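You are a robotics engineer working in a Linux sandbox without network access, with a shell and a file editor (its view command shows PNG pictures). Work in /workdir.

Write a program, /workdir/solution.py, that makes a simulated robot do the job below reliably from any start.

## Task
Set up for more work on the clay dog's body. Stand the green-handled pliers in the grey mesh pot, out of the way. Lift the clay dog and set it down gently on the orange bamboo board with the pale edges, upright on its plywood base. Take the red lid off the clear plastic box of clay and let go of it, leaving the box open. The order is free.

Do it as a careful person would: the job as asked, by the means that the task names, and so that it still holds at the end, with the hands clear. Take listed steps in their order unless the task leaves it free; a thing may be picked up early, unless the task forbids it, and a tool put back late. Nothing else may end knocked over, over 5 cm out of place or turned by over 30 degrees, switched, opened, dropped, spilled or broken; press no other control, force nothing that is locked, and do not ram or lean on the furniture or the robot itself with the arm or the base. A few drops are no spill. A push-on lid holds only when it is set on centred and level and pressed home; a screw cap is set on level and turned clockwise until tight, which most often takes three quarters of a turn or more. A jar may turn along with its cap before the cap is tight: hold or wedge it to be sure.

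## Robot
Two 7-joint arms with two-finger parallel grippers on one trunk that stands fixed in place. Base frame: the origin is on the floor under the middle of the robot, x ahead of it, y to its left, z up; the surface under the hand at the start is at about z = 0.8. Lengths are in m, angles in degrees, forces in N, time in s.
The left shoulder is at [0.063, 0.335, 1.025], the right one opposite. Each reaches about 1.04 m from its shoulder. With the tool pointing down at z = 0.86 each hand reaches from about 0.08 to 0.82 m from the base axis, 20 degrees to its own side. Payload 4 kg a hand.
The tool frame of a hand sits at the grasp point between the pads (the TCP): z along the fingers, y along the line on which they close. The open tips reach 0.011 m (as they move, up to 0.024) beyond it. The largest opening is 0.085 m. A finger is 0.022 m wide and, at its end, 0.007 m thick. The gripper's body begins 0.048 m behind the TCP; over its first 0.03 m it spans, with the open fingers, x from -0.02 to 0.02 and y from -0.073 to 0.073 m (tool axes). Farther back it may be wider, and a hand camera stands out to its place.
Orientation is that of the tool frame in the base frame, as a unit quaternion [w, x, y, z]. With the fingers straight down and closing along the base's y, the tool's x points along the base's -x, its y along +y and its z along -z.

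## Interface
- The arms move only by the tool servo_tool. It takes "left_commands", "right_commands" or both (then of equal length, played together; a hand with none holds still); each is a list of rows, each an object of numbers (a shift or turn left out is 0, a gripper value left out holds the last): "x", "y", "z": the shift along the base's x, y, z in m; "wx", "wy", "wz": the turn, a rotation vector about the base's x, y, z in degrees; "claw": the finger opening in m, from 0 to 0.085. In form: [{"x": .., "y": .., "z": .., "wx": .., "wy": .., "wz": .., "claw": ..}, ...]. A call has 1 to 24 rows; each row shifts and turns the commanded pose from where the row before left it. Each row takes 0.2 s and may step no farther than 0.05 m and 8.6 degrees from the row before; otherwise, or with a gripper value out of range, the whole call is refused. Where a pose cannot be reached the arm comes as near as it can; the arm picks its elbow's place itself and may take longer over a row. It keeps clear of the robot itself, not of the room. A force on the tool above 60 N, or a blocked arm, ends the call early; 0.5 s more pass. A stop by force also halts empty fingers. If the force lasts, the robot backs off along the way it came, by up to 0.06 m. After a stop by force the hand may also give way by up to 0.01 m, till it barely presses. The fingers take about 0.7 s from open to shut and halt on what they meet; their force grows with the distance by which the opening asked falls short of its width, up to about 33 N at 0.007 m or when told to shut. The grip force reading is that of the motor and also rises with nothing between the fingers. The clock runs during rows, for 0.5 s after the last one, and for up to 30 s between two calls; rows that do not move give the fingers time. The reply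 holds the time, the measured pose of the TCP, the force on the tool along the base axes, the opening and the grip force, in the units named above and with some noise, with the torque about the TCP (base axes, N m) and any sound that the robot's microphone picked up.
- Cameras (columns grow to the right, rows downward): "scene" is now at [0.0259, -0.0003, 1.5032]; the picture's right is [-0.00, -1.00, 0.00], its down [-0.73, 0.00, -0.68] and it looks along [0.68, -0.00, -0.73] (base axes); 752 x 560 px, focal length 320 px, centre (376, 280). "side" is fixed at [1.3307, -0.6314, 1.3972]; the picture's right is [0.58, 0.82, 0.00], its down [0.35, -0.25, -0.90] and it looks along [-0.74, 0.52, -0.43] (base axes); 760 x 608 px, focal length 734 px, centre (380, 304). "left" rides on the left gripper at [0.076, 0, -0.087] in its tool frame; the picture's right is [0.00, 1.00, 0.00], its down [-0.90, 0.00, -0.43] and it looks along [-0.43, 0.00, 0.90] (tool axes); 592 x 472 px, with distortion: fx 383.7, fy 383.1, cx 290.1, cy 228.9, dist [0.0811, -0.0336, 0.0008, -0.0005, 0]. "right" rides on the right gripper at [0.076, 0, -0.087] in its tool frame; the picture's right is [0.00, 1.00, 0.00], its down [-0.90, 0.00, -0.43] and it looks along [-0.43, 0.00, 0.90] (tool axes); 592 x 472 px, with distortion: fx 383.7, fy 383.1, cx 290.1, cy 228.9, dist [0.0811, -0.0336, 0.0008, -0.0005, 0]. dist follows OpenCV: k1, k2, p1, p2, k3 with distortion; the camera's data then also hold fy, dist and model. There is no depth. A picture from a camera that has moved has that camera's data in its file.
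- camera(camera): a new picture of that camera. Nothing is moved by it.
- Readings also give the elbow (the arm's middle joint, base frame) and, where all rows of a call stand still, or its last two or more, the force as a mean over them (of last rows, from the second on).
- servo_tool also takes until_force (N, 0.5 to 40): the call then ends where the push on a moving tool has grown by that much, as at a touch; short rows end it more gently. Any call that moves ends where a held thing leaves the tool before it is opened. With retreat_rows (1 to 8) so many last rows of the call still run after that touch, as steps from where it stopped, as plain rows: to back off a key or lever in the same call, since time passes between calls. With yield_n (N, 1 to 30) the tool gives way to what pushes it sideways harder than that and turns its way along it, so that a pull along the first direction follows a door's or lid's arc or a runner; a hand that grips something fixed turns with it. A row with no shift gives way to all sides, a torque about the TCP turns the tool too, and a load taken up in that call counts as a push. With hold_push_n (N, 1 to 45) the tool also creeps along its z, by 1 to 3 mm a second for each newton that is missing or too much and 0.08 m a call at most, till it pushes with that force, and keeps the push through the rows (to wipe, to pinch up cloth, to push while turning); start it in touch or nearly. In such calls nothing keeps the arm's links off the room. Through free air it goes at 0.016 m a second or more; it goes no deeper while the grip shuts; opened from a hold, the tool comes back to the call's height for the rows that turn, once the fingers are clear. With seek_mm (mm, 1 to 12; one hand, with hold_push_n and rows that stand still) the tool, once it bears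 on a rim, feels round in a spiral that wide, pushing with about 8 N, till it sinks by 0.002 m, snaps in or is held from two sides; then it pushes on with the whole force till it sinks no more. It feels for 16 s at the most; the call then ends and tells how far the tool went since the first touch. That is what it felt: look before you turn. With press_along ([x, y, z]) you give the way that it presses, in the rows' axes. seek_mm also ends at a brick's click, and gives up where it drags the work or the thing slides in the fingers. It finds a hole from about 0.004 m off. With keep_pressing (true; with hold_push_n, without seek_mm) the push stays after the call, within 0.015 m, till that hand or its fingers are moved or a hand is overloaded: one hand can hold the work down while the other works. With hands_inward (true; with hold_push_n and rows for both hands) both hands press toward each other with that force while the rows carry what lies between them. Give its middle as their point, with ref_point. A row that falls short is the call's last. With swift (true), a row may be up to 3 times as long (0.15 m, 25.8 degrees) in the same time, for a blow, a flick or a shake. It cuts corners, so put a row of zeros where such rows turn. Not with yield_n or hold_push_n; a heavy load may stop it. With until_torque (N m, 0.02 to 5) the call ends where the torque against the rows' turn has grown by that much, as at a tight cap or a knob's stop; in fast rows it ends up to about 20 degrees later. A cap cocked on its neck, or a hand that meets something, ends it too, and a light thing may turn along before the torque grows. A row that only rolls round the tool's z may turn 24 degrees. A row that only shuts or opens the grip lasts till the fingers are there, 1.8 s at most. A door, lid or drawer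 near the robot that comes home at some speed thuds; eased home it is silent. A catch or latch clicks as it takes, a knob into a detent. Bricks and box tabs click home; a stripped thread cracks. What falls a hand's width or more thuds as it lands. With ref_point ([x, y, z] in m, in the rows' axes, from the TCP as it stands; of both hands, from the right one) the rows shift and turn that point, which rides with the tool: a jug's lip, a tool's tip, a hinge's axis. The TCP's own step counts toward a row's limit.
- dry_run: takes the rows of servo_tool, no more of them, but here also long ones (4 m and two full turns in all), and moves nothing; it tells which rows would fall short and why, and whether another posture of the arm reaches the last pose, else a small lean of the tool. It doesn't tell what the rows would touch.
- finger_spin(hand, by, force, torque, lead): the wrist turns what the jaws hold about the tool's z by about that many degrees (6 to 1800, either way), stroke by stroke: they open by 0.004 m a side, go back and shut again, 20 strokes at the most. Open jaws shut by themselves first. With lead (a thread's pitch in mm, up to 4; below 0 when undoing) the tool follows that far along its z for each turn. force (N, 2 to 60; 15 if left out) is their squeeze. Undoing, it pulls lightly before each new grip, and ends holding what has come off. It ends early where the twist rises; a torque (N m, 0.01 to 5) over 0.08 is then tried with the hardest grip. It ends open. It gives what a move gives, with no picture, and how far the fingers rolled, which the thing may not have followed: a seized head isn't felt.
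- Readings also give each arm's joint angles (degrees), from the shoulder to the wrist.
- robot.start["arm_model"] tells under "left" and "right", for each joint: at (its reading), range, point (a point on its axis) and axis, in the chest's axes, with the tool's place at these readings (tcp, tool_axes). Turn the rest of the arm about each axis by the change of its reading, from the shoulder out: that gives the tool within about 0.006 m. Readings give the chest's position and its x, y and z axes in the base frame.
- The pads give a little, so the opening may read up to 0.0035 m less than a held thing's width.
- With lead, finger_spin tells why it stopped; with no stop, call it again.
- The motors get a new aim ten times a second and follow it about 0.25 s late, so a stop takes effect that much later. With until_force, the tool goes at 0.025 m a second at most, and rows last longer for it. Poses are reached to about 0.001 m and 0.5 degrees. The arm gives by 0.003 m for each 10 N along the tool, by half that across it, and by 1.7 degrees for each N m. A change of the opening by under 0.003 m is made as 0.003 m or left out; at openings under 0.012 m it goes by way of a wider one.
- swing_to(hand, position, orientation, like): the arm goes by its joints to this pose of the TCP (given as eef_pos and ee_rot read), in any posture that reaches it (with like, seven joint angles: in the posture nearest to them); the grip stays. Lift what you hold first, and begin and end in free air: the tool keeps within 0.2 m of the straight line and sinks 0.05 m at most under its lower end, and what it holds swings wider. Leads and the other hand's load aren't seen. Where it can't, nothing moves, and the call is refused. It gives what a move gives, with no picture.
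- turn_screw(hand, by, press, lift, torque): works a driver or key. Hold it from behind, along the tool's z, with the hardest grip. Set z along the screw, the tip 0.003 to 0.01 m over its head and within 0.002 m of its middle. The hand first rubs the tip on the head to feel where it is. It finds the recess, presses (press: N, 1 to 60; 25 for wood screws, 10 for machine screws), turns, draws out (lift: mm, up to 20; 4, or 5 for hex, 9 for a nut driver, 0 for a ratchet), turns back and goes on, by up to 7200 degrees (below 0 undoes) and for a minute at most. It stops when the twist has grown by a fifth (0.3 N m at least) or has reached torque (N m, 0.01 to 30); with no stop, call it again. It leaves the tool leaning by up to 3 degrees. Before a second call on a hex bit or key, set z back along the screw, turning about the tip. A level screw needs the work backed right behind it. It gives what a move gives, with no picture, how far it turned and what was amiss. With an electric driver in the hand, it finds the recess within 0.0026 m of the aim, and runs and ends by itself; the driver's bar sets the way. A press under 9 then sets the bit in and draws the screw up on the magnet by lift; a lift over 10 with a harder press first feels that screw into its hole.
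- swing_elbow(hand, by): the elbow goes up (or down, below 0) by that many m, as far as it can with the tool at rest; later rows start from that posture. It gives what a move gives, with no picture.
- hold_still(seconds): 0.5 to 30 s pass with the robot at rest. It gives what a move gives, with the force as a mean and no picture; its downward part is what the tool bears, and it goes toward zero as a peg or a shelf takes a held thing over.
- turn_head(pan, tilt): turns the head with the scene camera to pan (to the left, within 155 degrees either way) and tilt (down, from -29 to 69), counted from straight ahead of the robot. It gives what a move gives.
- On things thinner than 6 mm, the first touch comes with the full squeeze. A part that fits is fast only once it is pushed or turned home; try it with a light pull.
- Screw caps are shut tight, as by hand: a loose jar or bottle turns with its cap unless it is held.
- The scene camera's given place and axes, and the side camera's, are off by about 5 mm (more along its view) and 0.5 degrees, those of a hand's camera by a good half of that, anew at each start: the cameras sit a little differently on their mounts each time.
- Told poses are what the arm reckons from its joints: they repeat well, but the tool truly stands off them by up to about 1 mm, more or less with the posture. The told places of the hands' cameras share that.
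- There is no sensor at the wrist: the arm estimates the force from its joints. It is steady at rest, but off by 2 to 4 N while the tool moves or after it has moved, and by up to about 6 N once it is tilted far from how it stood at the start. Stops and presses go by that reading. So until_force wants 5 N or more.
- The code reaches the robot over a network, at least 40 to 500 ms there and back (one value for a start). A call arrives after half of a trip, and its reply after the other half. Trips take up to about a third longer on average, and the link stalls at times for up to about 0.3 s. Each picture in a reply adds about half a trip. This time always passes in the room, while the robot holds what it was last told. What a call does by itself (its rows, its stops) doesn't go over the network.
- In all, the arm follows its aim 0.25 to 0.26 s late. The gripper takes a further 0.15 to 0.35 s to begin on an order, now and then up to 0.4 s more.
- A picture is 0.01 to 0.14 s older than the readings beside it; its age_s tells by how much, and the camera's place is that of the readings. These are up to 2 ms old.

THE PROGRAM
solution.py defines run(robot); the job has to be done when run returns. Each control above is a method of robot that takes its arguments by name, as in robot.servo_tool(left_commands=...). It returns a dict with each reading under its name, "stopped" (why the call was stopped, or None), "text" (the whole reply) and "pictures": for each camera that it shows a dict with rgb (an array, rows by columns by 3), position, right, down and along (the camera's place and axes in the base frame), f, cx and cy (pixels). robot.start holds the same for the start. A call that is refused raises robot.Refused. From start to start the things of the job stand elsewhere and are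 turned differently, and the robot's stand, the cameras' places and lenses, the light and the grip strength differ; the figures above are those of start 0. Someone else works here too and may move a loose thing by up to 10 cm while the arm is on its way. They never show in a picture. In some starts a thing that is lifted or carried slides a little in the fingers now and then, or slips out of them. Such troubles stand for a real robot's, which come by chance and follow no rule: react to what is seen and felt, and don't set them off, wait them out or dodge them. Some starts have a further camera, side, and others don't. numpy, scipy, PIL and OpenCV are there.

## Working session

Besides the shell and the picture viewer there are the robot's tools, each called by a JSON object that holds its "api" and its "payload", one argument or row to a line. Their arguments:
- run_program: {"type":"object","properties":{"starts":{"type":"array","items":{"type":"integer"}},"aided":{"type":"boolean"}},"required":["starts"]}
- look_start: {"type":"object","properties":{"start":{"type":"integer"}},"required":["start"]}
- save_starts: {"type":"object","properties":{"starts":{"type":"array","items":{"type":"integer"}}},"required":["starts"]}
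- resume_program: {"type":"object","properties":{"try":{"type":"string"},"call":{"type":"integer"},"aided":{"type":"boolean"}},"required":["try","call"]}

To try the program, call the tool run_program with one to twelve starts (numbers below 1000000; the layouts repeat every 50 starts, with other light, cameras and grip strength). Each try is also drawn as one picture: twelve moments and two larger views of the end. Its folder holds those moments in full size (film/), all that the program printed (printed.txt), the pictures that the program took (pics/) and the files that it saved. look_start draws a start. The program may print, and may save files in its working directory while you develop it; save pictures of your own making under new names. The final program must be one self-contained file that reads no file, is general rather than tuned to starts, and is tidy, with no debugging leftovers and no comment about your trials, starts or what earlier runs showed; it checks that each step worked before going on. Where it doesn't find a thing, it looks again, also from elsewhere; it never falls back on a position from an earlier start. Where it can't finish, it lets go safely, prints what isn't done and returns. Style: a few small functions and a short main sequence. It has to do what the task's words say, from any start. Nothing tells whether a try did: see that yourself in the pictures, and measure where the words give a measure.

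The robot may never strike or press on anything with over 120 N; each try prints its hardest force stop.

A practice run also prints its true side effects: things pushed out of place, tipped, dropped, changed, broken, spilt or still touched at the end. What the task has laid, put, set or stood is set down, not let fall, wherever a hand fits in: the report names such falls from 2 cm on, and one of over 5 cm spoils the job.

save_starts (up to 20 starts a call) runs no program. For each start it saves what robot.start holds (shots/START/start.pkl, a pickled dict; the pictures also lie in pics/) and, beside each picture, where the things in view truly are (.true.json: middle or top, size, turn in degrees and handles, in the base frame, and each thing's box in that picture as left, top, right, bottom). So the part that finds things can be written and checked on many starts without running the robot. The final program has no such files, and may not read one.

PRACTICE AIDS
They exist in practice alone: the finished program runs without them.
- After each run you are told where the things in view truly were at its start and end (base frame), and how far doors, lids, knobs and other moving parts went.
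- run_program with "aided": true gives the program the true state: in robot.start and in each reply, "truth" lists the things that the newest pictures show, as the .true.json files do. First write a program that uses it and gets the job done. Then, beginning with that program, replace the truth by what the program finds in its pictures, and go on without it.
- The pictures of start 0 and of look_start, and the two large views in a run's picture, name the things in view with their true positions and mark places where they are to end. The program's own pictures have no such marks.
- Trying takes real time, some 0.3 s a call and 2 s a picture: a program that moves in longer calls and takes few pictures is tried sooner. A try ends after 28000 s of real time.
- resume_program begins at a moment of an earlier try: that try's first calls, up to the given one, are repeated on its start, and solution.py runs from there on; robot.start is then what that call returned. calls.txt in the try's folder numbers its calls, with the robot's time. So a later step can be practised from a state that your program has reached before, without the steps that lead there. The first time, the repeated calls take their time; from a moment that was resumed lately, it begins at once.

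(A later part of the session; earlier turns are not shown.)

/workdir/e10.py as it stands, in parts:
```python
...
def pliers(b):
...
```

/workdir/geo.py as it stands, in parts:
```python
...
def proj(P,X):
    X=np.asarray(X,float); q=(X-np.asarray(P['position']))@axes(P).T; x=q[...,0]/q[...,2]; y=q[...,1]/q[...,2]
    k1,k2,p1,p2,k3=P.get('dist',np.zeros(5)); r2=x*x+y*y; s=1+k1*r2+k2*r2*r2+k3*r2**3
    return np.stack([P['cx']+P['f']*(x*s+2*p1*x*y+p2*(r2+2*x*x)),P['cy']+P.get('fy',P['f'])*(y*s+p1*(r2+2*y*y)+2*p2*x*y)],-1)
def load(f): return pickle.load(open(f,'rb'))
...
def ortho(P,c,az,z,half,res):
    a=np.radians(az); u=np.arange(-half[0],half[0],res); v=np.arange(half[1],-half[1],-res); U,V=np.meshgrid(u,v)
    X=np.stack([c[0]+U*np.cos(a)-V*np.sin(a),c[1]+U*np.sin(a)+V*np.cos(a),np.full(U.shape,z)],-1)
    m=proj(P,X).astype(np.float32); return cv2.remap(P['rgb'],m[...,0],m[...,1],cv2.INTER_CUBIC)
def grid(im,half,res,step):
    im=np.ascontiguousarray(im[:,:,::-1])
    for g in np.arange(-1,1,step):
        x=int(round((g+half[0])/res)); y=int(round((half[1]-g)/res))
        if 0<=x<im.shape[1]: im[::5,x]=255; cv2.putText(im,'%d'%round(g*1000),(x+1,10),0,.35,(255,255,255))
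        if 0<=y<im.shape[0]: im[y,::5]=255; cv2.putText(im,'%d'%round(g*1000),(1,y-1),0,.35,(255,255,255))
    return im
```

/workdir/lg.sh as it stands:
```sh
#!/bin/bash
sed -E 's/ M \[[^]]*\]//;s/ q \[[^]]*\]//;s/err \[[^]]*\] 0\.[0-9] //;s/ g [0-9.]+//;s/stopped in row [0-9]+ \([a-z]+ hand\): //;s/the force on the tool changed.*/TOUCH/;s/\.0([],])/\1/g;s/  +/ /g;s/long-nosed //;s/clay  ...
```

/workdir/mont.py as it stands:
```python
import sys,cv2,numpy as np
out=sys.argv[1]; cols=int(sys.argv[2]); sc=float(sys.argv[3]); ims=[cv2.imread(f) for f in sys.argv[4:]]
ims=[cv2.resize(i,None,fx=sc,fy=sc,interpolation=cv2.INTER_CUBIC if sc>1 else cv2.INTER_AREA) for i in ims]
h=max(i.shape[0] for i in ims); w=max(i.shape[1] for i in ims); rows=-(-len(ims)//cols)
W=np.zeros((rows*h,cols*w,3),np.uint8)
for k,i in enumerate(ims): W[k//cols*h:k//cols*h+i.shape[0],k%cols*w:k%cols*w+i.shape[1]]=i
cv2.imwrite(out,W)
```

```bash
cd /workdir && for s in 3 7; do echo == $s; ./lg.sh runs/015_start$s | cut -c1-150 | head -26; done; for s in 1 2 3 4 5 7; do echo == $s; grep -E "CHANGED|left the" runs/015_start$s/log.txt | cut -c1-200; grep "pliers.*in hand" runs/015_start$s/log.txt | sed 's/.*in hand//' | head -5 | tr -d '\n'; echo;  grep "dog.*in hand" runs/015_start$s/log.txt | sed 's/.*in hand//;s/\.0//g' | tr -d '\n'; echo; cat runs/015_start$s/printed.txt; done
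```

```text
== 3
t9.1 left [0.48 0.2798 1.2799] F [0, 0.9, -0.4] w 0.0853 
t17.6 right [ 0.4699 -0.27 1.2996] F [-1, 0.7, 0.1] w 0.0853 
t21.5 left [0.6571 0.2144 1.0619] F [-1.4, 0.4, 0.8] w 0.0853 
t23.0 left [0.7579 0.2147 0.9409] F [-2.1, 0.1, 1.4] w 0.0241 
 pliers [0.743, 0.158, 0.871] -121.0 tilt 0 [0.865, 0.876]
t24.9 left [0.7586 0.2136 0.9388] F [-1.6, 0.9, 0.8] w 0.0241 
 pliers [0.743, 0.158, 0.871] -121.0 tilt 0 [0.865, 0.876]
t27.9 left [0.7603 0.213 0.8906] F [-1.3, 2.2, 1] w 0.0241 
t29.4 left [0.7603 0.2129 0.8906] F [-0.9, 1.9, 0.9] w 0.0125 
 pliers [0.74, 0.159, 0.871] -124.0 tilt 0 in hand [-57, 9, 20]
t31.2 left [0.7605 0.213 0.9112] F [-1.5, 1, -0.1] w 0.0 the held thing left the tool; the comman 
t32.9 left [0.6607 0.2129 0.9912] F [-0.8, 0.5, -0.2] w 0.0 
 CHANGED clay pellet [0.599 0.477 0.812 0. ] [0.607 0.544 0.811 0. ]
 pliers [0.741, 0.161, 0.871] -124.0 tilt 0 in hand [-3, 87, 127]
 tool pot [0.343, 0.212, 0.849] -50.0 tilt 0 in hand [-165, -281, 123]
t38.0 left [0.389 0.2284 1.1386] F [1.5, -0.5, 2.5] w 0.0 
 pliers [0.741, 0.161, 0.871] -124.0 tilt 0 in hand [-160, -418, 11]
 tool pot [0.343, 0.212, 0.849] -50.0 tilt 0 in hand [-291, -38, 17]
t40.4 right [ 0.4503 -0.1501 1.2505] F [-0.1, -2.2, 1] w 0.0853 
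t44.1 right [0.2949 0.0077 1.1026] err [ 19.3 -19. 17.6] 4.5 F [0.8, 0.1, 3.5] w 0.0853 
t45.5 left [0.3883 0.2275 1.069 ] F [0.4, -0.6, 1.2] w 0.0 
 CHANGED clay pellet [0.607 0.544 0.811 0. ] [0.687 0.432 0.812 0. ]
 pliers [0.741, 0.161, 0.871] -124.0 tilt 0 in hand [-92, -399, 10]
 tool pot [0.343, 0.212, 0.849] -50.0 tilt 0 in hand [-224, -20, 17]
t48.0 left [0.388 0.2275 0.9687] F [0.3, 1, 3] w 0.0 
t50.7 left [0.3882 0.2271 0.9286] F [-0.6, -0.9, 2.9] w 0.0 
== 7
t8.7 left [0.4795 0.2795 1.2799] F [1.2, 0.6, 1.3] w 0.0853 
t17.3 right [ 0.4699 -0.2699 1.2997] F [1, -0.6, -1.4] w 0.0853 
t19.8 left [0.6565 0.1663 1.0604] F [1.3, -0.5, 0.5] w 0.0853 
t21.1 left [0.755 0.1657 0.94 ] F [0.7, 1.6, 0.7] w 0.0239 
 pliers [0.743, 0.108, 0.871] -121.0 tilt 0 [0.865, 0.876]
t22.0 left [0.7561 0.1651 0.9394] F [2.7, 0.1, 0.4] w 0.0239 
 pliers [0.743, 0.108, 0.871] -121.0 tilt 0 [0.865, 0.876]
t24.6 left [0.7597 0.1638 0.8903] F [-1.5, 0.2, 0.5] w 0.0239 
t26.0 left [0.7597 0.1639 0.8903] F [-1.3, 0.3, 0.7] w 0.0 
 pliers [0.785, 0.025, 0.871] -67.0 tilt 0 in hand [-106, 91, 30]
t27.1 left [0.7601 0.1623 0.9106] F [1.8, 1.8, -0.8] w 0.0 
t28.6 left [0.6605 0.1633 0.9905] F [2, -0.1, -0.4] w 0.0 
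 CHANGED clay pellet [0.599 0.427 0.812 0. ] [0.607 0.494 0.811 0. ]
 pliers [0.785, 0.025, 0.871] -67.0 tilt 0 in hand [-55, 164, 137]
 tool pot [0.339, 0.392, 0.849] 121.0 tilt 0 in hand [31, -406, 100]
t34.6 left [0.3661 0.4323 1.1386] F [2.5, -1.9, -0.6] w 0.0 
 CHANGED clay pellet [0.607 0.494 0.811 0. ] [0.596 0.532 0.81 0. ]
 CHANGED clay coil [0.642 0.408 0.81 0. ] [0.647 0.507 0.809 0. ]
 pliers [0.785, 0.025, 0.871] -67.0 tilt 0 in hand [-217, -257, 548]
 tool pot [0.339, 0.392, 0.849] 121.0 tilt 0 in hand [-291, -38, 18]
t36.3 right [ 0.45 -0.1503 1.2498] F [2, -0.6, -0.7] w 0.0853 
t41.1 right [0.2722 0.2074 1.0853] F [2.3, -0.6, 1.5] w 0.0853 
t42.9 left [0.3656 0.4324 1.0696] F [1.6, -1, 1.5] w 0.0 
 CHANGED clay pellet [0.596 0.532 0.81 0. ] [0.687 0.382 0.812 0. ]
 pliers [0.785, 0.025, 0.871] -67.0 tilt 0 in hand [-155, -244, 546]
 tool pot [0.339, 0.392, 0.849] 121.0 tilt 0 in hand [-224, -20, 18]
== 1
  CHANGED pliers arm [0.825 0.116 0.871 0.   ] [0.726 0.115 0.971 0.   ]
  CHANGED clay pellet [0.649 0.427 0.812 0.   ] [0.657 0.494 0.811 0.   ]
  CHANGED clay coil [0.692 0.408 0.81  0.   ] [0.697 0.507 0.809 0.   ]
  CHANGED pliers arm [0.726 0.115 0.971 0.   ] [0.506 0.14  1.119 0.   ]
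  CHANGED clay pellet [0.657 0.494 0.811 0.   ] [0.737 0.382 0.812 0.   ]
  CHANGED clay coil [0.697 0.507 0.809 0.   ] [0.692 0.408 0.81  0.   ]
  CHANGED pliers arm [0.506 0.14  1.119 0.   ] [0.506 0.139 1.047 0.   ]
  CHANGED clay pellet [0.737 0.382 0.812 0.   ] [0.657 0.494 0.811 0.   ]
  CHANGED pliers arm [0.506 0.139 1.047 0.   ] [0.506 0.139 0.922 0.   ]
  CHANGED clay coil [0.692 0.408 0.81  0.   ] [0.697 0.507 0.809 0.   ]
  CHANGED pliers arm [0.506 0.139 0.922 0.   ] [0.511 0.14  0.921 0.   ]
  CHANGED pliers arm [0.511 0.14  0.921 0.   ] [0.507 0.17  0.907 0.   ]
  CHANGED clay pellet [0.657 0.494 0.811 0.   ] [0.646 0.532 0.81  0.   ]
  CHANGED clay pellet [0.646 0.532 0.81  0.   ] [0.737 0.382 0.812 0.   ]
  CHANGED clay coil [0.697 0.507 0.809 0.   ] [0.692 0.408 0.81  0.   ]
  CHANGED clay strip [ 0.43  -0.286  0.823  0.   ] [ 0.431 -0.284  0.843  0.   ]
  CHANGED clay strip [ 0.431 -0.284  0.843  0.   ] [ 0.49  -0.185  0.843  0.   ]
  CHANGED clay strip [ 0.49  -0.185  0.843  0.   ] [ 0.499 -0.31   0.843  0.   ]
  CHANGED clay strip [ 0.499 -0.31   0.843  0.   ] [ 0.5   -0.31   0.823  0.   ]
  CHANGED clay strip [ 0.499 -0.311  0.823  0.   ] [ 0.5   -0.312  0.844  0.   ]
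  CHANGED clay strip [ 0.5   -0.312  0.844  0.   ] [0.893 0.009 0.901 0.   ]
  CHANGED clay strip [0.893 0.009 0.901 0.   ] [0.892 0.008 0.889 0.   ]
  CHANGED clay pellet [0.737 0.382 0.812 0.   ] [0.649 0.427 0.812 0.   ]
 [-57.0, 10.0, 20.0] [-57.0, 10.0, 21.0] [-56.0, 10.0, 21.0] [-57.0, 9.0, 20.0] [-57.0, 9.0, 21.0]
 [11, 20, 257] [12, 20, 37] [12, 19, 38] [12, 19, 37] [11, 18, 37] [11, 18, 37] [11, 17, 257] [-141, -20, 200] [-43, -19, 24] [-43, -19, 25] [-43, -19, 25] [-42, -19, 24] [-118, -21, 211]
== 2
  CHANGED pliers arm [0.876 0.215 0.871 0.   ] [0.775 0.215 0.971 0.   ]
  CHANGED clay pellet [0.699 0.527 0.812 0.   ] [0.707 0.594 0.811 0.   ]
  CHANGED pliers arm [0.775 0.215 0.971 0.   ] [0.451 0.425 1.116 0.   ]
  CHANGED clay pellet [0.707 0.594 0.811 0.   ] [0.696 0.632 0.81  0.   ]
  CHANGED pliers arm [0.451 0.425 1.116 0.   ] [0.452 0.423 1.046 0.   ]
  CHANGED clay pellet [0.696 0.632 0.81  0.   ] [0.787 0.482 0.812 0.   ]
  CHANGED clay coil [0.742 0.508 0.81  0.   ] [0.748 0.607 0.809 0.   ]
  CHANGED pliers arm [0.452 0.423 1.046 0.   ] [0.451 0.424 0.922 0.   ]
  CHANGED pliers arm [0.451 0.424 0.922 0.   ] [0.455 0.428 0.921 0.   ]
  CHANGED pliers arm [0.455 0.428 0.921 0.   ] [0.434 0.45  0.906 0.   ]
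  CHANGED clay strip [ 0.573 -0.369  0.823  0.   ] [ 0.571 -0.368  0.843  0.   ]
  CHANGED clay strip [ 0.571 -0.368  0.843  0.   ] [ 0.505 -0.199  0.843  0.   ]
  CHANGED clay strip [ 0.505 -0.199  0.843  0.   ] [ 0.547 -0.21   0.845  0.   ]
  CHANGED clay strip [ 0.547 -0.21   0.845  0.   ] [ 0.547 -0.209  0.823  0.   ]
  CHANGED clay strip [ 0.548 -0.209  0.823  0.   ] [ 0.549 -0.208  0.843  0.   ]
  CHANGED clay strip [ 0.549 -0.208  0.843  0.   ] [0.941 0.106 0.888 0.   ]
  CHANGED clay pellet [0.787 0.482 0.812 0.   ] [0.699 0.527 0.812 0.   ]
  CHANGED clay coil [0.748 0.607 0.809 0.   ] [0.742 0.508 0.81  0.   ]
 [-56.0, 11.0, 21.0] [-57.0, 10.0, 21.0] [-57.0, 9.0, 23.0] [-57.0, 8.0, 21.0] [-58.0, 10.0, 21.0]
 [-82, -20, 239] [-28, -18, 31] [-28, -19, 30] [-28, -18, 31] [-28, -19, 31] [-28, -19, 31] [-69, -19, 243] [-140, -19, 201] [-43, -19, 23] [-43, -19, 23] [-44, -19, 23] [-43, -19, 23] [-117, -21, 209]
== 3
t31.2 left [0.7605 0.213  0.9112] err [-0.3  0.4  0.7] 0.5 F [-1.5, 1.0, -0.1] M [-0.12, -0.32, 0.16] w 0.0 g 34.7 q [8, 63, -4, 27, 2, 86, -69] stopped in row 2 (left hand): the held thing left the t
  CHANGED clay pellet [0.599 0.477 0.812 0.   ] [0.607 0.544 0.811 0.   ]
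  CHANGED clay pellet [0.607 0.544 0.811 0.   ] [0.687 0.432 0.812 0.   ]
  CHANGED clay pellet [0.687 0.432 0.812 0.   ] [0.596 0.582 0.81  0.   ]
  CHANGED clay coil [0.642 0.458 0.81  0.   ] [0.648 0.557 0.809 0.   ]
  CHANGED clay strip [ 0.39  -0.461  0.823  0.   ] [ 0.389 -0.461  0.842  0.   ]
  CHANGED clay strip [ 0.389 -0.461  0.842  0.   ] [ 0.39  -0.235  0.843  0.   ]
  CHANGED clay strip [ 0.39  -0.235  0.843  0.   ] [ 0.447 -0.26   0.839  0.   ]
  CHANGED clay strip [ 0.447 -0.26   0.839  0.   ] [ 0.448 -0.26   0.824  0.   ]
  CHANGED clay strip [ 0.447 -0.261  0.823  0.   ] [ 0.448 -0.26   0.842  0.   ]
  CHANGED clay strip [ 0.448 -0.26   0.842  0.   ] [0.843 0.059 0.902 0.   ]
  CHANGED clay strip [0.843 0.059 0.902 0.   ] [0.834 0.061 0.893 0.   ]
  CHANGED clay pellet [0.596 0.582 0.81  0.   ] [0.599 0.477 0.812 0.   ]
  CHANGED clay coil [0.648 0.557 0.809 0.   ] [0.642 0.458 0.81  0.   ]
 [-57.0, 9.0, 20.0] [-3.0, 87.0, 127.0] [-160.0, -418.0, 11.0] [-92.0, -399.0, 10.0] [43.0, -361.0, 14.0]
 [-83, -21, 239] [-29, -19, 31] [-28, -19, 32] [-29, -19, 30] [-28, -19, 37] [-28, -19, 37] [-70, -20, 247] [-141, -19, 200] [-43, -19, 24] [-43, -20, 24] [-44, -21, 24] [-44, -21, 22] [-123, -10, 206]
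== 4
  CHANGED pliers arm [0.825 0.116 0.871 0.   ] [0.726 0.115 0.969 0.   ]
  CHANGED clay pellet [0.649 0.427 0.812 0.   ] [0.657 0.494 0.811 0.   ]
  CHANGED pliers arm [0.726 0.115 0.969 0.   ] [0.538 0.244 1.116 0.   ]
  CHANGED clay pellet [0.657 0.494 0.811 0.   ] [0.646 0.532 0.81  0.   ]
  CHANGED clay coil [0.692 0.408 0.81  0.   ] [0.697 0.507 0.809 0.   ]
  CHANGED pliers arm [0.538 0.244 1.116 0.   ] [0.539 0.245 1.047 0.   ]
  CHANGED pliers arm [0.539 0.245 1.047 0.   ] [0.539 0.244 0.922 0.   ]
  CHANGED pliers arm [0.539 0.244 0.922 0.   ] [0.543 0.245 0.921 0.   ]
  CHANGED pliers arm [0.543 0.245 0.921 0.   ] [0.532 0.278 0.906 0.   ]
  CHANGED clay strip [ 0.542 -0.342  0.823  0.   ] [ 0.541 -0.342  0.843  0.   ]
  CHANGED clay strip [ 0.541 -0.342  0.843  0.   ] [ 0.449 -0.296  0.843  0.   ]
  CHANGED clay strip [ 0.449 -0.296  0.843  0.   ] [ 0.498 -0.309  0.843  0.   ]
  CHANGED clay strip [ 0.498 -0.309  0.843  0.   ] [ 0.498 -0.309  0.823  0.   ]
  CHANGED clay strip [ 0.496 -0.311  0.823  0.   ] [ 0.499 -0.31   0.842  0.   ]
  CHANGED clay strip [ 0.499 -0.31   0.842  0.   ] [0.892 0.007 0.903 0.   ]
  CHANGED clay strip [0.892 0.007 0.903 0.   ] [0.891 0.007 0.889 0.   ]
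  CHANGED clay pellet [0.646 0.532 0.81  0.   ] [0.649 0.427 0.812 0.   ]
  CHANGED clay coil [0.697 0.507 0.809 0.   ] [0.692 0.408 0.81  0.   ]
 [-57.0, 10.0, 23.0] [-56.0, 10.0, 24.0] [-57.0, 10.0, 24.0] [-56.0, 9.0, 23.0] [-57.0, 9.0, 24.0]
 [-84, -20, 239] [-28, -19, 31] [-28, -20, 30] [-28, -19, 32] [-27, -20, 31] [-27, -20, 31] [-67, -20, 242] [-141, -21, 200] [-43, -19, 24] [-43, -19, 24] [-44, -19, 24] [-43, -19, 23] [-118, -21, 211]
== 5
  CHANGED pliers arm [0.824 0.166 0.871 0.   ] [0.725 0.164 0.969 0.   ]
  CHANGED clay pellet [0.649 0.477 0.812 0.   ] [0.657 0.544 0.811 0.   ]
  CHANGED pliers arm [0.725 0.164 0.969 0.   ] [0.384 0.419 1.118 0.   ]
  CHANGED clay pellet [0.657 0.544 0.811 0.   ] [0.646 0.582 0.81  0.   ]
  CHANGED pliers arm [0.384 0.419 1.118 0.   ] [0.383 0.42  1.049 0.   ]
  CHANGED clay pellet [0.646 0.582 0.81  0.   ] [0.737 0.432 0.812 0.   ]
  CHANGED clay coil [0.692 0.458 0.81  0.   ] [0.698 0.557 0.809 0.   ]
  CHANGED pliers arm [0.383 0.42  1.049 0.   ] [0.384 0.419 0.922 0.   ]
  CHANGED pliers arm [0.384 0.419 0.922 0.   ] [0.388 0.422 0.922 0.   ]
  CHANGED pliers arm [0.388 0.422 0.922 0.   ] [0.365 0.445 0.906 0.   ]
  CHANGED clay pellet [0.737 0.432 0.812 0.   ] [0.657 0.544 0.811 0.   ]
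  CHANGED clay strip [ 0.495 -0.256  0.823  0.   ] [ 0.495 -0.257  0.843  0.   ]
  CHANGED clay strip [ 0.495 -0.257  0.843  0.   ] [ 0.43  -0.221  0.843  0.   ]
  CHANGED clay strip [ 0.43  -0.221  0.843  0.   ] [ 0.5   -0.259  0.843  0.   ]
  CHANGED clay strip [ 0.5   -0.259  0.843  0.   ] [ 0.499 -0.259  0.823  0.   ]
  CHANGED clay strip [ 0.498 -0.261  0.823  0.   ] [ 0.499 -0.263  0.842  0.   ]
  CHANGED clay strip [ 0.499 -0.263  0.842  0.   ] [0.895 0.056 0.902 0.   ]
  CHANGED clay strip [0.895 0.056 0.902 0.   ] [0.894 0.055 0.888 0.   ]
  CHANGED clay pellet [0.657 0.544 0.811 0.   ] [0.649 0.477 0.812 0.   ]
  CHANGED clay coil [0.698 0.557 0.809 0.   ] [0.692 0.458 0.81  0.   ]
 [-56.0, 9.0, 22.0] [-56.0, 9.0, 22.0] [-55.0, 10.0, 22.0] [-55.0, 9.0, 22.0] [-55.0, 9.0, 22.0]
 [11, 20, 257] [11, 20, 37] [11, 20, 36] [12, 20, 37] [11, 20, 37] [11, 20, 37] [11, 20, 257] [-141, -19, 200] [-43, -18, 25] [-42, -18, 25] [-43, -18, 25] [-43, -18, 24] [-118, -19, 211]
== 7
  CHANGED clay pellet [0.599 0.427 0.812 0.   ] [0.607 0.494 0.811 0.   ]
  CHANGED clay pellet [0.607 0.494 0.811 0.   ] [0.596 0.532 0.81  0.   ]
  CHANGED clay coil [0.642 0.408 0.81  0.   ] [0.647 0.507 0.809 0.   ]
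  CHANGED clay pellet [0.596 0.532 0.81  0.   ] [0.687 0.382 0.812 0.   ]
  CHANGED clay coil [0.647 0.507 0.809 0.   ] [0.642 0.408 0.81  0.   ]
  CHANGED clay strip [ 0.515 -0.445  0.823  0.   ] [ 0.517 -0.447  0.844  0.   ]
  CHANGED clay strip [ 0.517 -0.447  0.844  0.   ] [ 0.494 -0.224  0.839  0.   ]
  CHANGED clay strip [ 0.494 -0.224  0.839  0.   ] [ 0.449 -0.31   0.84   0.   ]
  CHANGED clay strip [ 0.449 -0.31   0.84   0.   ] [ 0.448 -0.309  0.823  0.   ]
  CHANGED clay strip [ 0.447 -0.31   0.823  0.   ] [ 0.449 -0.309  0.844  0.   ]
  CHANGED long-nosed pliers [ 7.85e-01  2.50e-02  8.71e-01 -6.70e+01] [ 8.33e-01  6.80e-02  8.70e-01 -7.50e+01]
  CHANGED bamboo board [ 8.38e-01  5.20e-02  8.60e-01 -6.90e+01] [ 8.8e-01  7.2e-02  8.6e-01 -8.4e+01]
  CHANGED pliers arm [0.797 0.057 0.871 0.   ] [0.849 0.097 0.871 0.   ]
  CHANGED steel spatula [  0.695  -0.188   0.858 -95.   ] [   0.681   -0.123    0.858 -110.   ]
  CHANGED purple clay shaper [   0.74    -0.186    0.858 -107.   ] [   0.725   -0.133    0.858 -121.   ]
  CHANGED dark loop tool [ 1.024e+00  4.700e-02  8.680e-01 -6.900e+01] [ 1.059e+00  2.000e-02  8.680e-01 -8.400e+01]
  CHANGED pale ribbon tool [ 1.036e+00 -4.000e-02  8.640e-01 -4.300e+01] [  1.048  -0.067   0.864 -58.   ]
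  CHANGED clay twist [ 0.84  -0.173  0.862  0.   ] [ 0.825 -0.146  0.862  0.   ]
  CHANGED clay strip [ 0.449 -0.309  0.844  0.   ] [0.85  0.018 0.898 0.   ]
  CHANGED clay strip [0.849 0.018 0.898 0.   ] [0.851 0.013 0.894 0.   ]
  CHANGED clay pellet [0.687 0.382 0.812 0.   ] [0.599 0.427 0.812 0.   ]
  CHANGED clay nugget [ 0.762 -0.255  0.86   0.   ] [ 0.729 -0.206  0.86   0.   ]
 [-106.0, 91.0, 30.0] [-55.0, 164.0, 137.0] [-217.0, -257.0, 548.0] [-155.0, -244.0, 546.0] [-21.0, -204.0, 550.0]
 [-83, -20, 239] [-28, -19, 31] [-28, -19, 31] [-28, -20, 35] [-28, -20, 35] [-29, -20, 35] [-70, -19, 247] [-139, -20, 201] [-44, -20, 22] [-43, -19, 23] [-52, -22, 32] [-52, -22, 32] [-124, -12, 223]
```

```bash
cd /workdir
r=runs/015_start; python3 mont.py view/a.png 4 0.62 ${r}1/p4.png ${r}2/p4.png ${r}4/p4.png ${r}5/p4.png ${r}1/p6.png ${r}2/p6.png ${r}4/p6.png ${r}5/p6.png ${r}1/s004.png ${r}2/s004.png ${r}4/s004.png ${r}5/s004.png; for s in 3 7; do grep "dog.*in hand" ${r}$s/log.txt | sed 's/clay dog model//;s/\.0\b//g'; done
```

```text
     [0.438, -0.423, 0.923] 168 tilt 0 in hand [-83, -21, 239]
     [0.437, -0.422, 0.923] 168 tilt 0 in hand [-29, -19, 31]
     [0.437, -0.423, 0.942] 168 tilt 0 in hand [-28, -19, 32]
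     [0.438, -0.196, 0.943] 168 tilt 1 in hand [-29, -19, 30]
     [0.439, -0.2, 0.938] -134 tilt 0 in hand [-28, -19, 37]
     [0.439, -0.2, 0.923] -133 tilt 0 in hand [-28, -19, 37]
     [0.439, -0.2, 0.923] -133 tilt 0 in hand [-70, -20, 247]
     [0.439, -0.2, 0.923] -133 tilt 0 in hand [-141, -19, 200]
     [0.439, -0.201, 0.923] -134 tilt 0 in hand [-43, -19, 24]
     [0.439, -0.201, 0.942] -135 tilt 2 in hand [-43, -20, 24]
     [0.798, 0.101, 1.002] -97 tilt 2 in hand [-44, -21, 24]
     [0.796, 0.101, 0.996] -97 tilt 3 in hand [-44, -21, 22]
     [0.79, 0.091, 0.994] -98 tilt 6 in hand [-123, -10, 206]
     [0.459, -0.47, 0.923] -27 tilt 0 in hand [-83, -20, 239]
     [0.459, -0.47, 0.923] -27 tilt 0 in hand [-28, -19, 31]
     [0.461, -0.472, 0.943] -27 tilt 1 in hand [-28, -19, 31]
     [0.438, -0.246, 0.939] -30 tilt 0 in hand [-28, -20, 35]
     [0.44, -0.249, 0.939] -133 tilt 0 in hand [-28, -20, 35]
     [0.439, -0.249, 0.923] -133 tilt 0 in hand [-29, -20, 35]
     [0.44, -0.249, 0.923] -133 tilt 0 in hand [-70, -19, 247]
     [0.44, -0.249, 0.923] -133 tilt 0 in hand [-139, -20, 201]
     [0.439, -0.249, 0.923] -134 tilt 0 in hand [-44, -20, 22]
     [0.44, -0.25, 0.944] -134 tilt 1 in hand [-43, -19, 23]
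     [0.801, 0.053, 0.997] -100 tilt 6 in hand [-52, -22, 32]
     [0.8, 0.053, 0.997] -100 tilt 6 in hand [-52, -22, 32]
     [0.806, 0.043, 0.996] -101 tilt 8 in hand [-124, -12, 223]
```

View /workdir/view/a.png

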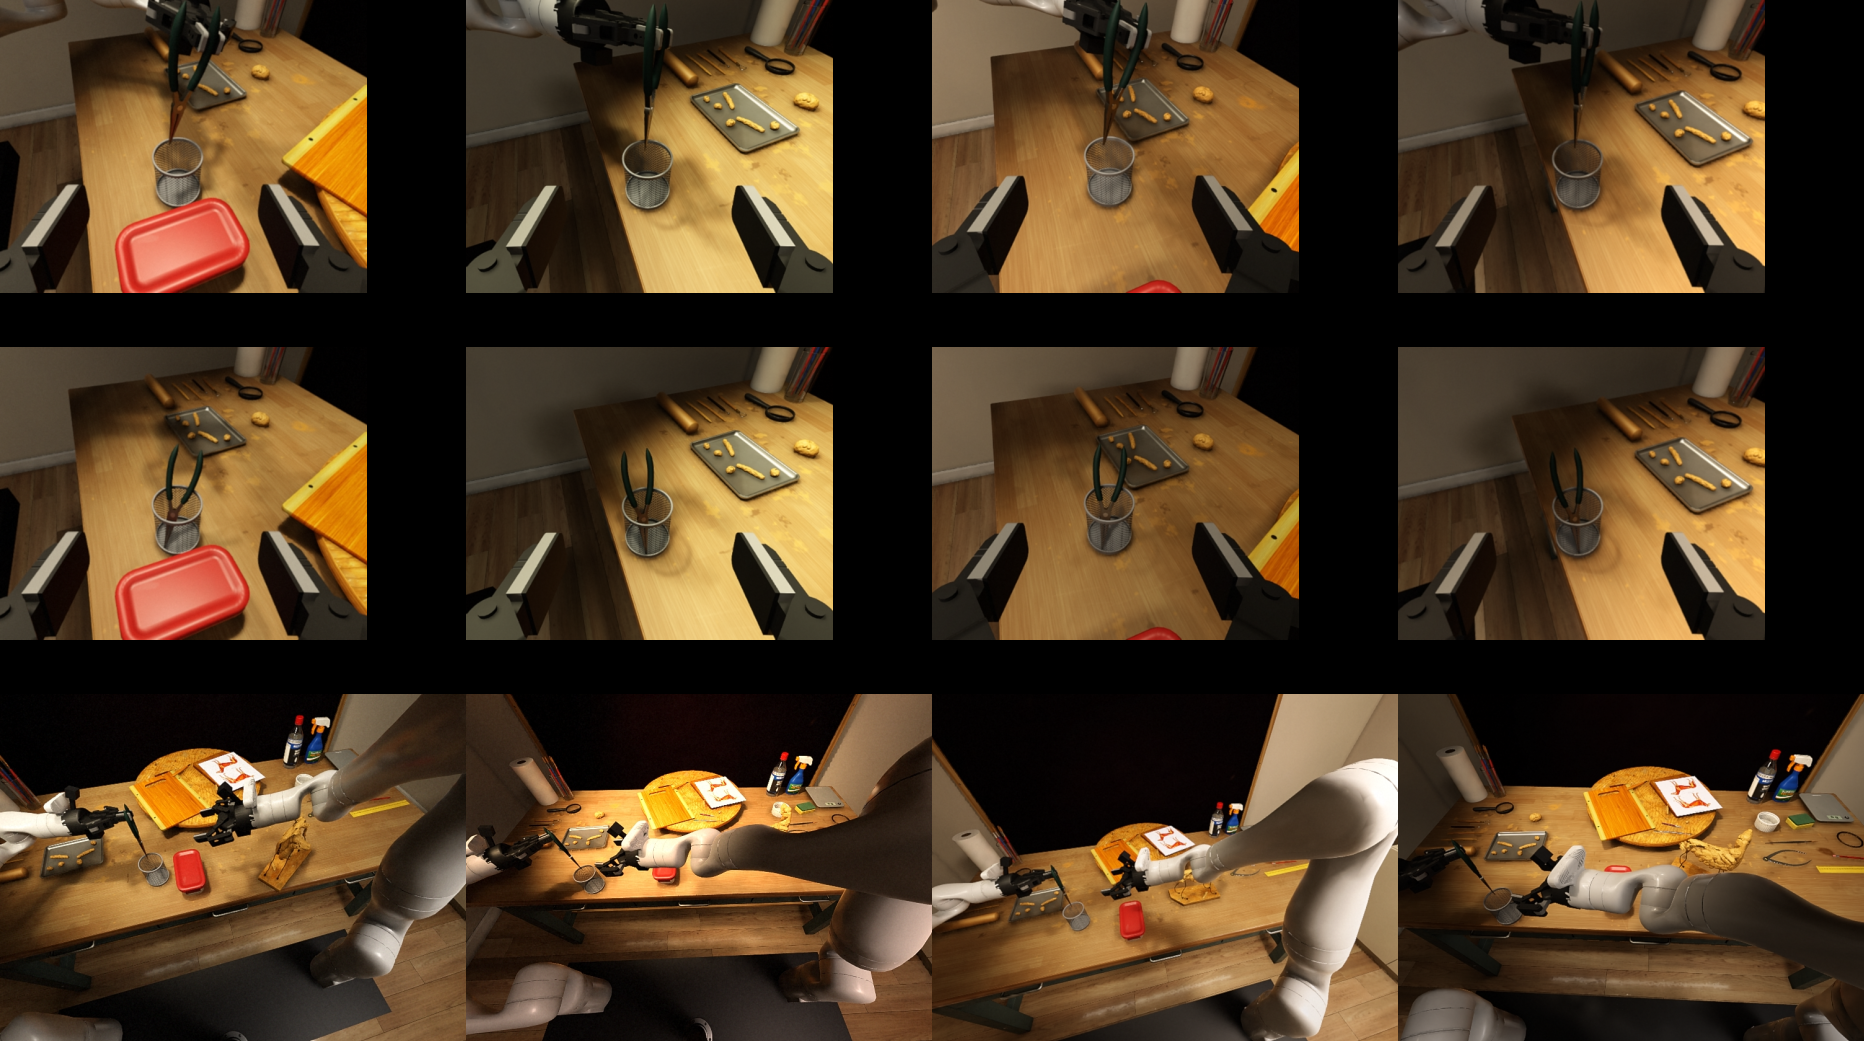

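```bash
cd /workdir && cat > a4.py <<'E'
from geo import *; import glob
def dirn(a): return np.array([np.cos(np.radians(a)),np.sin(np.radians(a)),0])
ims=[]
for f in ['runs/010_start10/pliers.pkl','runs/010_start0/pliers.pkl','runs/015_start3/p0.pkl']:
    P,T,_=load(f); t=T['long-nosed pliers']; c=np.array(t['centre'])+dirn(t['yaw'])*0.021+dirn(t['yaw']+90)*0.0105
    ims.append(grid(ortho(P,c,t['yaw'],0.8715,(0.13,0.045),0.00025),(0.13,0.045),0.00025,0.01))
cv2.imwrite('view/a.png',np.vstack(ims))
H=np.array([(-20,-6),(-40,-10),(-60,-12),(-80,-11),(-40,31),(-60,33),(-80,32)])/1000
for f in sorted(glob.glob('runs/01[045]*/p0.pkl')+glob.glob('runs/010*/pliers.pkl')+glob.glob('runs/010*/board_a.pkl')):
    P,T,_=load(f); t=T['long-nosed pliers']; X=np.array(t['centre'])+np.outer(H[:,0],dirn(t['yaw']))+np.outer(H[:,1],dirn(t['yaw']+90))
    uv=proj(P,X).round().astype(int); im=cv2.blur(P['rgb'],(3,3))
    print(f[5:],[im[v,u].tolist() for u,v in uv[[1,2,3,5,6]]],'finger',im[440,60].tolist(),im[400,520].tolist(),'noise %.1f'%(P['rgb'][430:460,40:80].astype(float)-cv2.blur(P['rgb'],(5,5))[430:460,40:80]).std())
E
python3 a4.py
```

```text
010_start0/board_a.pkl [[61, 68, 46], [60, 70, 47], [48, 59, 38], [53, 64, 42], [41, 52, 31]] finger [19, 13, 7] [19, 15, 8] noise 0.9
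010_start0/pliers.pkl [[58, 65, 43], [56, 63, 41], [41, 53, 33], [51, 61, 39], [28, 38, 20]] finger [11, 7, 5] [13, 8, 5] noise 0.9
010_start10/board_a.pkl [[61, 76, 53], [56, 75, 50], [45, 61, 39], [49, 67, 42], [44, 63, 41]] finger [21, 19, 12] [19, 17, 9] noise 2.2
010_start10/pliers.pkl [[68, 82, 57], [66, 82, 57], [43, 61, 39], [56, 74, 51], [48, 66, 45]] finger [7, 7, 5] [9, 6, 3] noise 2.2
010_start11/board_a.pkl [[61, 75, 54], [66, 83, 60], [45, 60, 39], [56, 72, 51], [42, 60, 39]] finger [20, 18, 11] [3, 2, 2] noise 1.7
010_start11/pliers.pkl [[76, 93, 67], [78, 95, 68], [52, 73, 50], [74, 92, 65], [54, 75, 52]] finger [14, 12, 6] [1, 1, 1] noise 1.7
010_start18/board_a.pkl [[29, 29, 8], [21, 30, 16], [28, 37, 19], [28, 31, 14], [135, 119, 49]] finger [19, 18, 12] [2, 1, 1] noise 0.7
010_start18/pliers.pkl [[22, 39, 23], [33, 51, 33], [30, 48, 30], [31, 51, 33], [94, 91, 36]] finger [13, 11, 7] [1, 1, 0] noise 0.7
014_start13/p0.pkl [[11, 19, 12], [16, 23, 15], [23, 30, 20], [5, 10, 5], [98, 82, 29]] finger [6, 4, 2] [39, 17, 2] noise 1.0
015_start1/p0.pkl [[3, 5, 3], [18, 26, 19], [23, 31, 22], [11, 19, 13], [11, 23, 12]] finger [7, 4, 2] [8, 4, 1] noise 0.8
015_start2/p0.pkl [[15, 14, 2], [15, 25, 14], [20, 27, 14], [6, 9, 5], [93, 78, 25]] finger [18, 11, 4] [243, 170, 32] noise 1.3
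015_start3/p0.pkl [[18, 28, 18], [31, 42, 30], [53, 62, 46], [34, 45, 32], [16, 27, 17]] finger [17, 10, 4] [214, 140, 15] noise 0.8
015_start4/p0.pkl [[14, 6, 1], [31, 12, 5], [25, 13, 3], [29, 9, 2], [92, 68, 19]] finger [4, 3, 2] [190, 153, 50] noise 2.0
015_start5/p0.pkl [[11, 14, 10], [26, 34, 25], [50, 59, 45], [22, 32, 23], [38, 53, 39]] finger [10, 8, 5] [12, 6, 2] noise 1.4
015_start7/p0.pkl [[5, 11, 7], [11, 22, 14], [16, 28, 18], [15, 29, 20], [6, 12, 7]] finger [5, 4, 1] [159, 73, 2] noise 1.2
```

View /workdir/view/a.png

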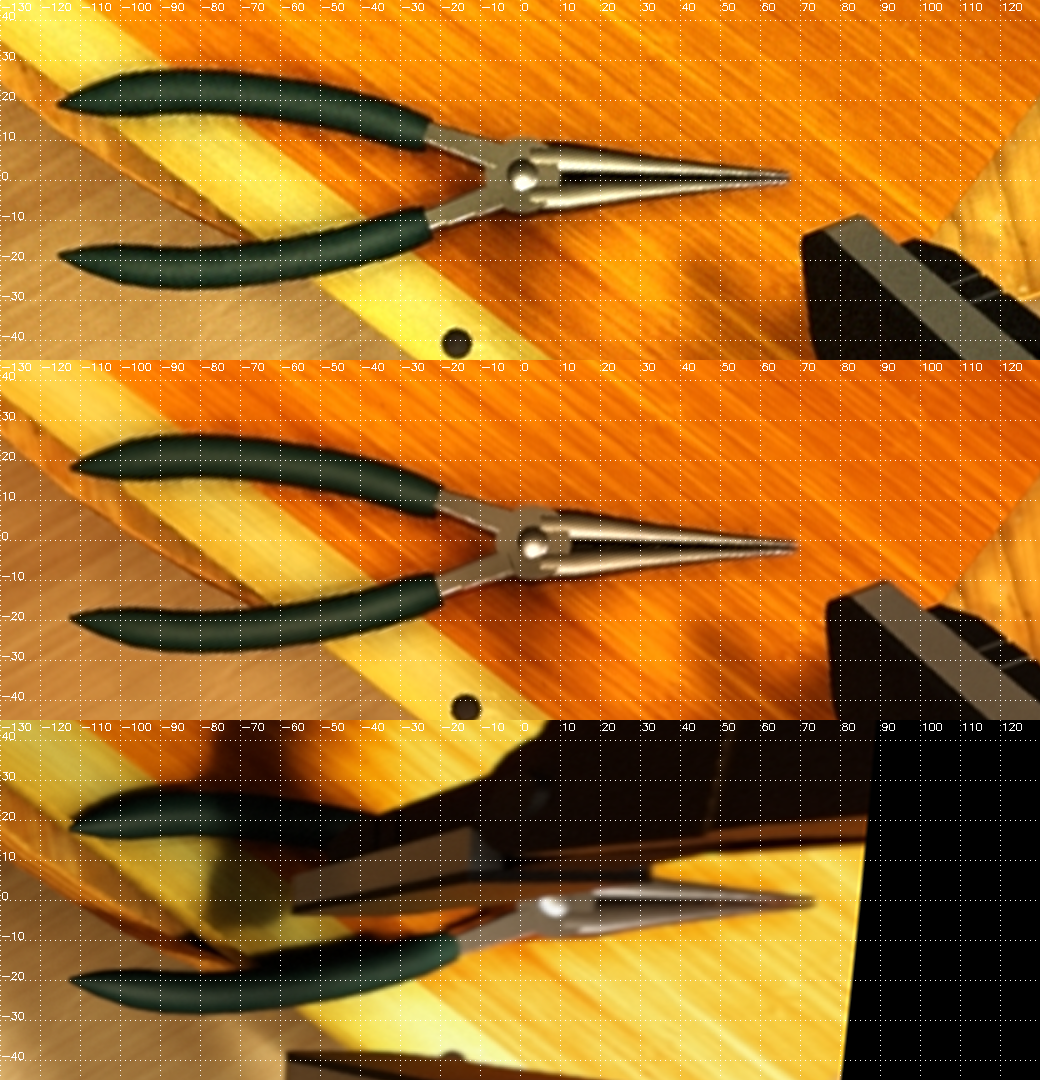

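```bash
cd /workdir && cat > a5.py <<'E'
from geo import *; import glob
from scipy.spatial.transform import Rotation as Rot
ims=[]
for f in ['runs/015_start1/lsurvey.pkl','runs/015_start4/lsurvey.pkl','runs/010_start18/pliers.pkl','runs/010_start0/pliers.pkl']:
    P,T,r=load(f); q=r['left_ee_rot']; R=Rot.from_quat([*q[1:],q[0]]).as_matrix(); p=np.array(r['left_eef_pos']); w=r['left_gripper_width']
    print(P['f'],P['cx'],P['cy'],P['rgb'].shape,R.T@(P['position']-p),w)
    im=np.clip(255*(P['rgb'][:,:,::-1]/255.)**0.6,0,255).astype(np.uint8); im=cv2.resize(im,None,fx=3,fy=3,interpolation=cv2.INTER_CUBIC)
    for s in (-1,1):
        for x in (-.011,.011):
            for y in (0,.007):
                for z in (.0113,-.0113,-0.026):
                    u,v=proj(P,p+R@[x,s*(w/2+y),z])*3+1; cv2.circle(im,(int(u),int(v)),2,(0,255,0),-1)
    ims.append(np.hstack([im[800:1300,100:600],im[800:1300,1150:1650]]))
cv2.imwrite('view/a.png',np.vstack([np.hstack(ims[:2]),np.hstack(ims[2:])]))
E
python3 a5.py
```

```text
383.7 290.1 228.9 (472, 592, 3) [ 0.0755894  -0.0002     -0.08681136] 0.0851
383.7 290.1 228.9 (472, 592, 3) [ 0.07674956  0.00039793 -0.08642197] 0.0851
383.7 290.1 228.9 (472, 592, 3) [ 0.07582027 -0.00022272 -0.08651021] 0.0852
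383.7 290.1 228.9 (472, 592, 3) [ 0.07580379 -0.00039824 -0.08637428] 0.0851
```

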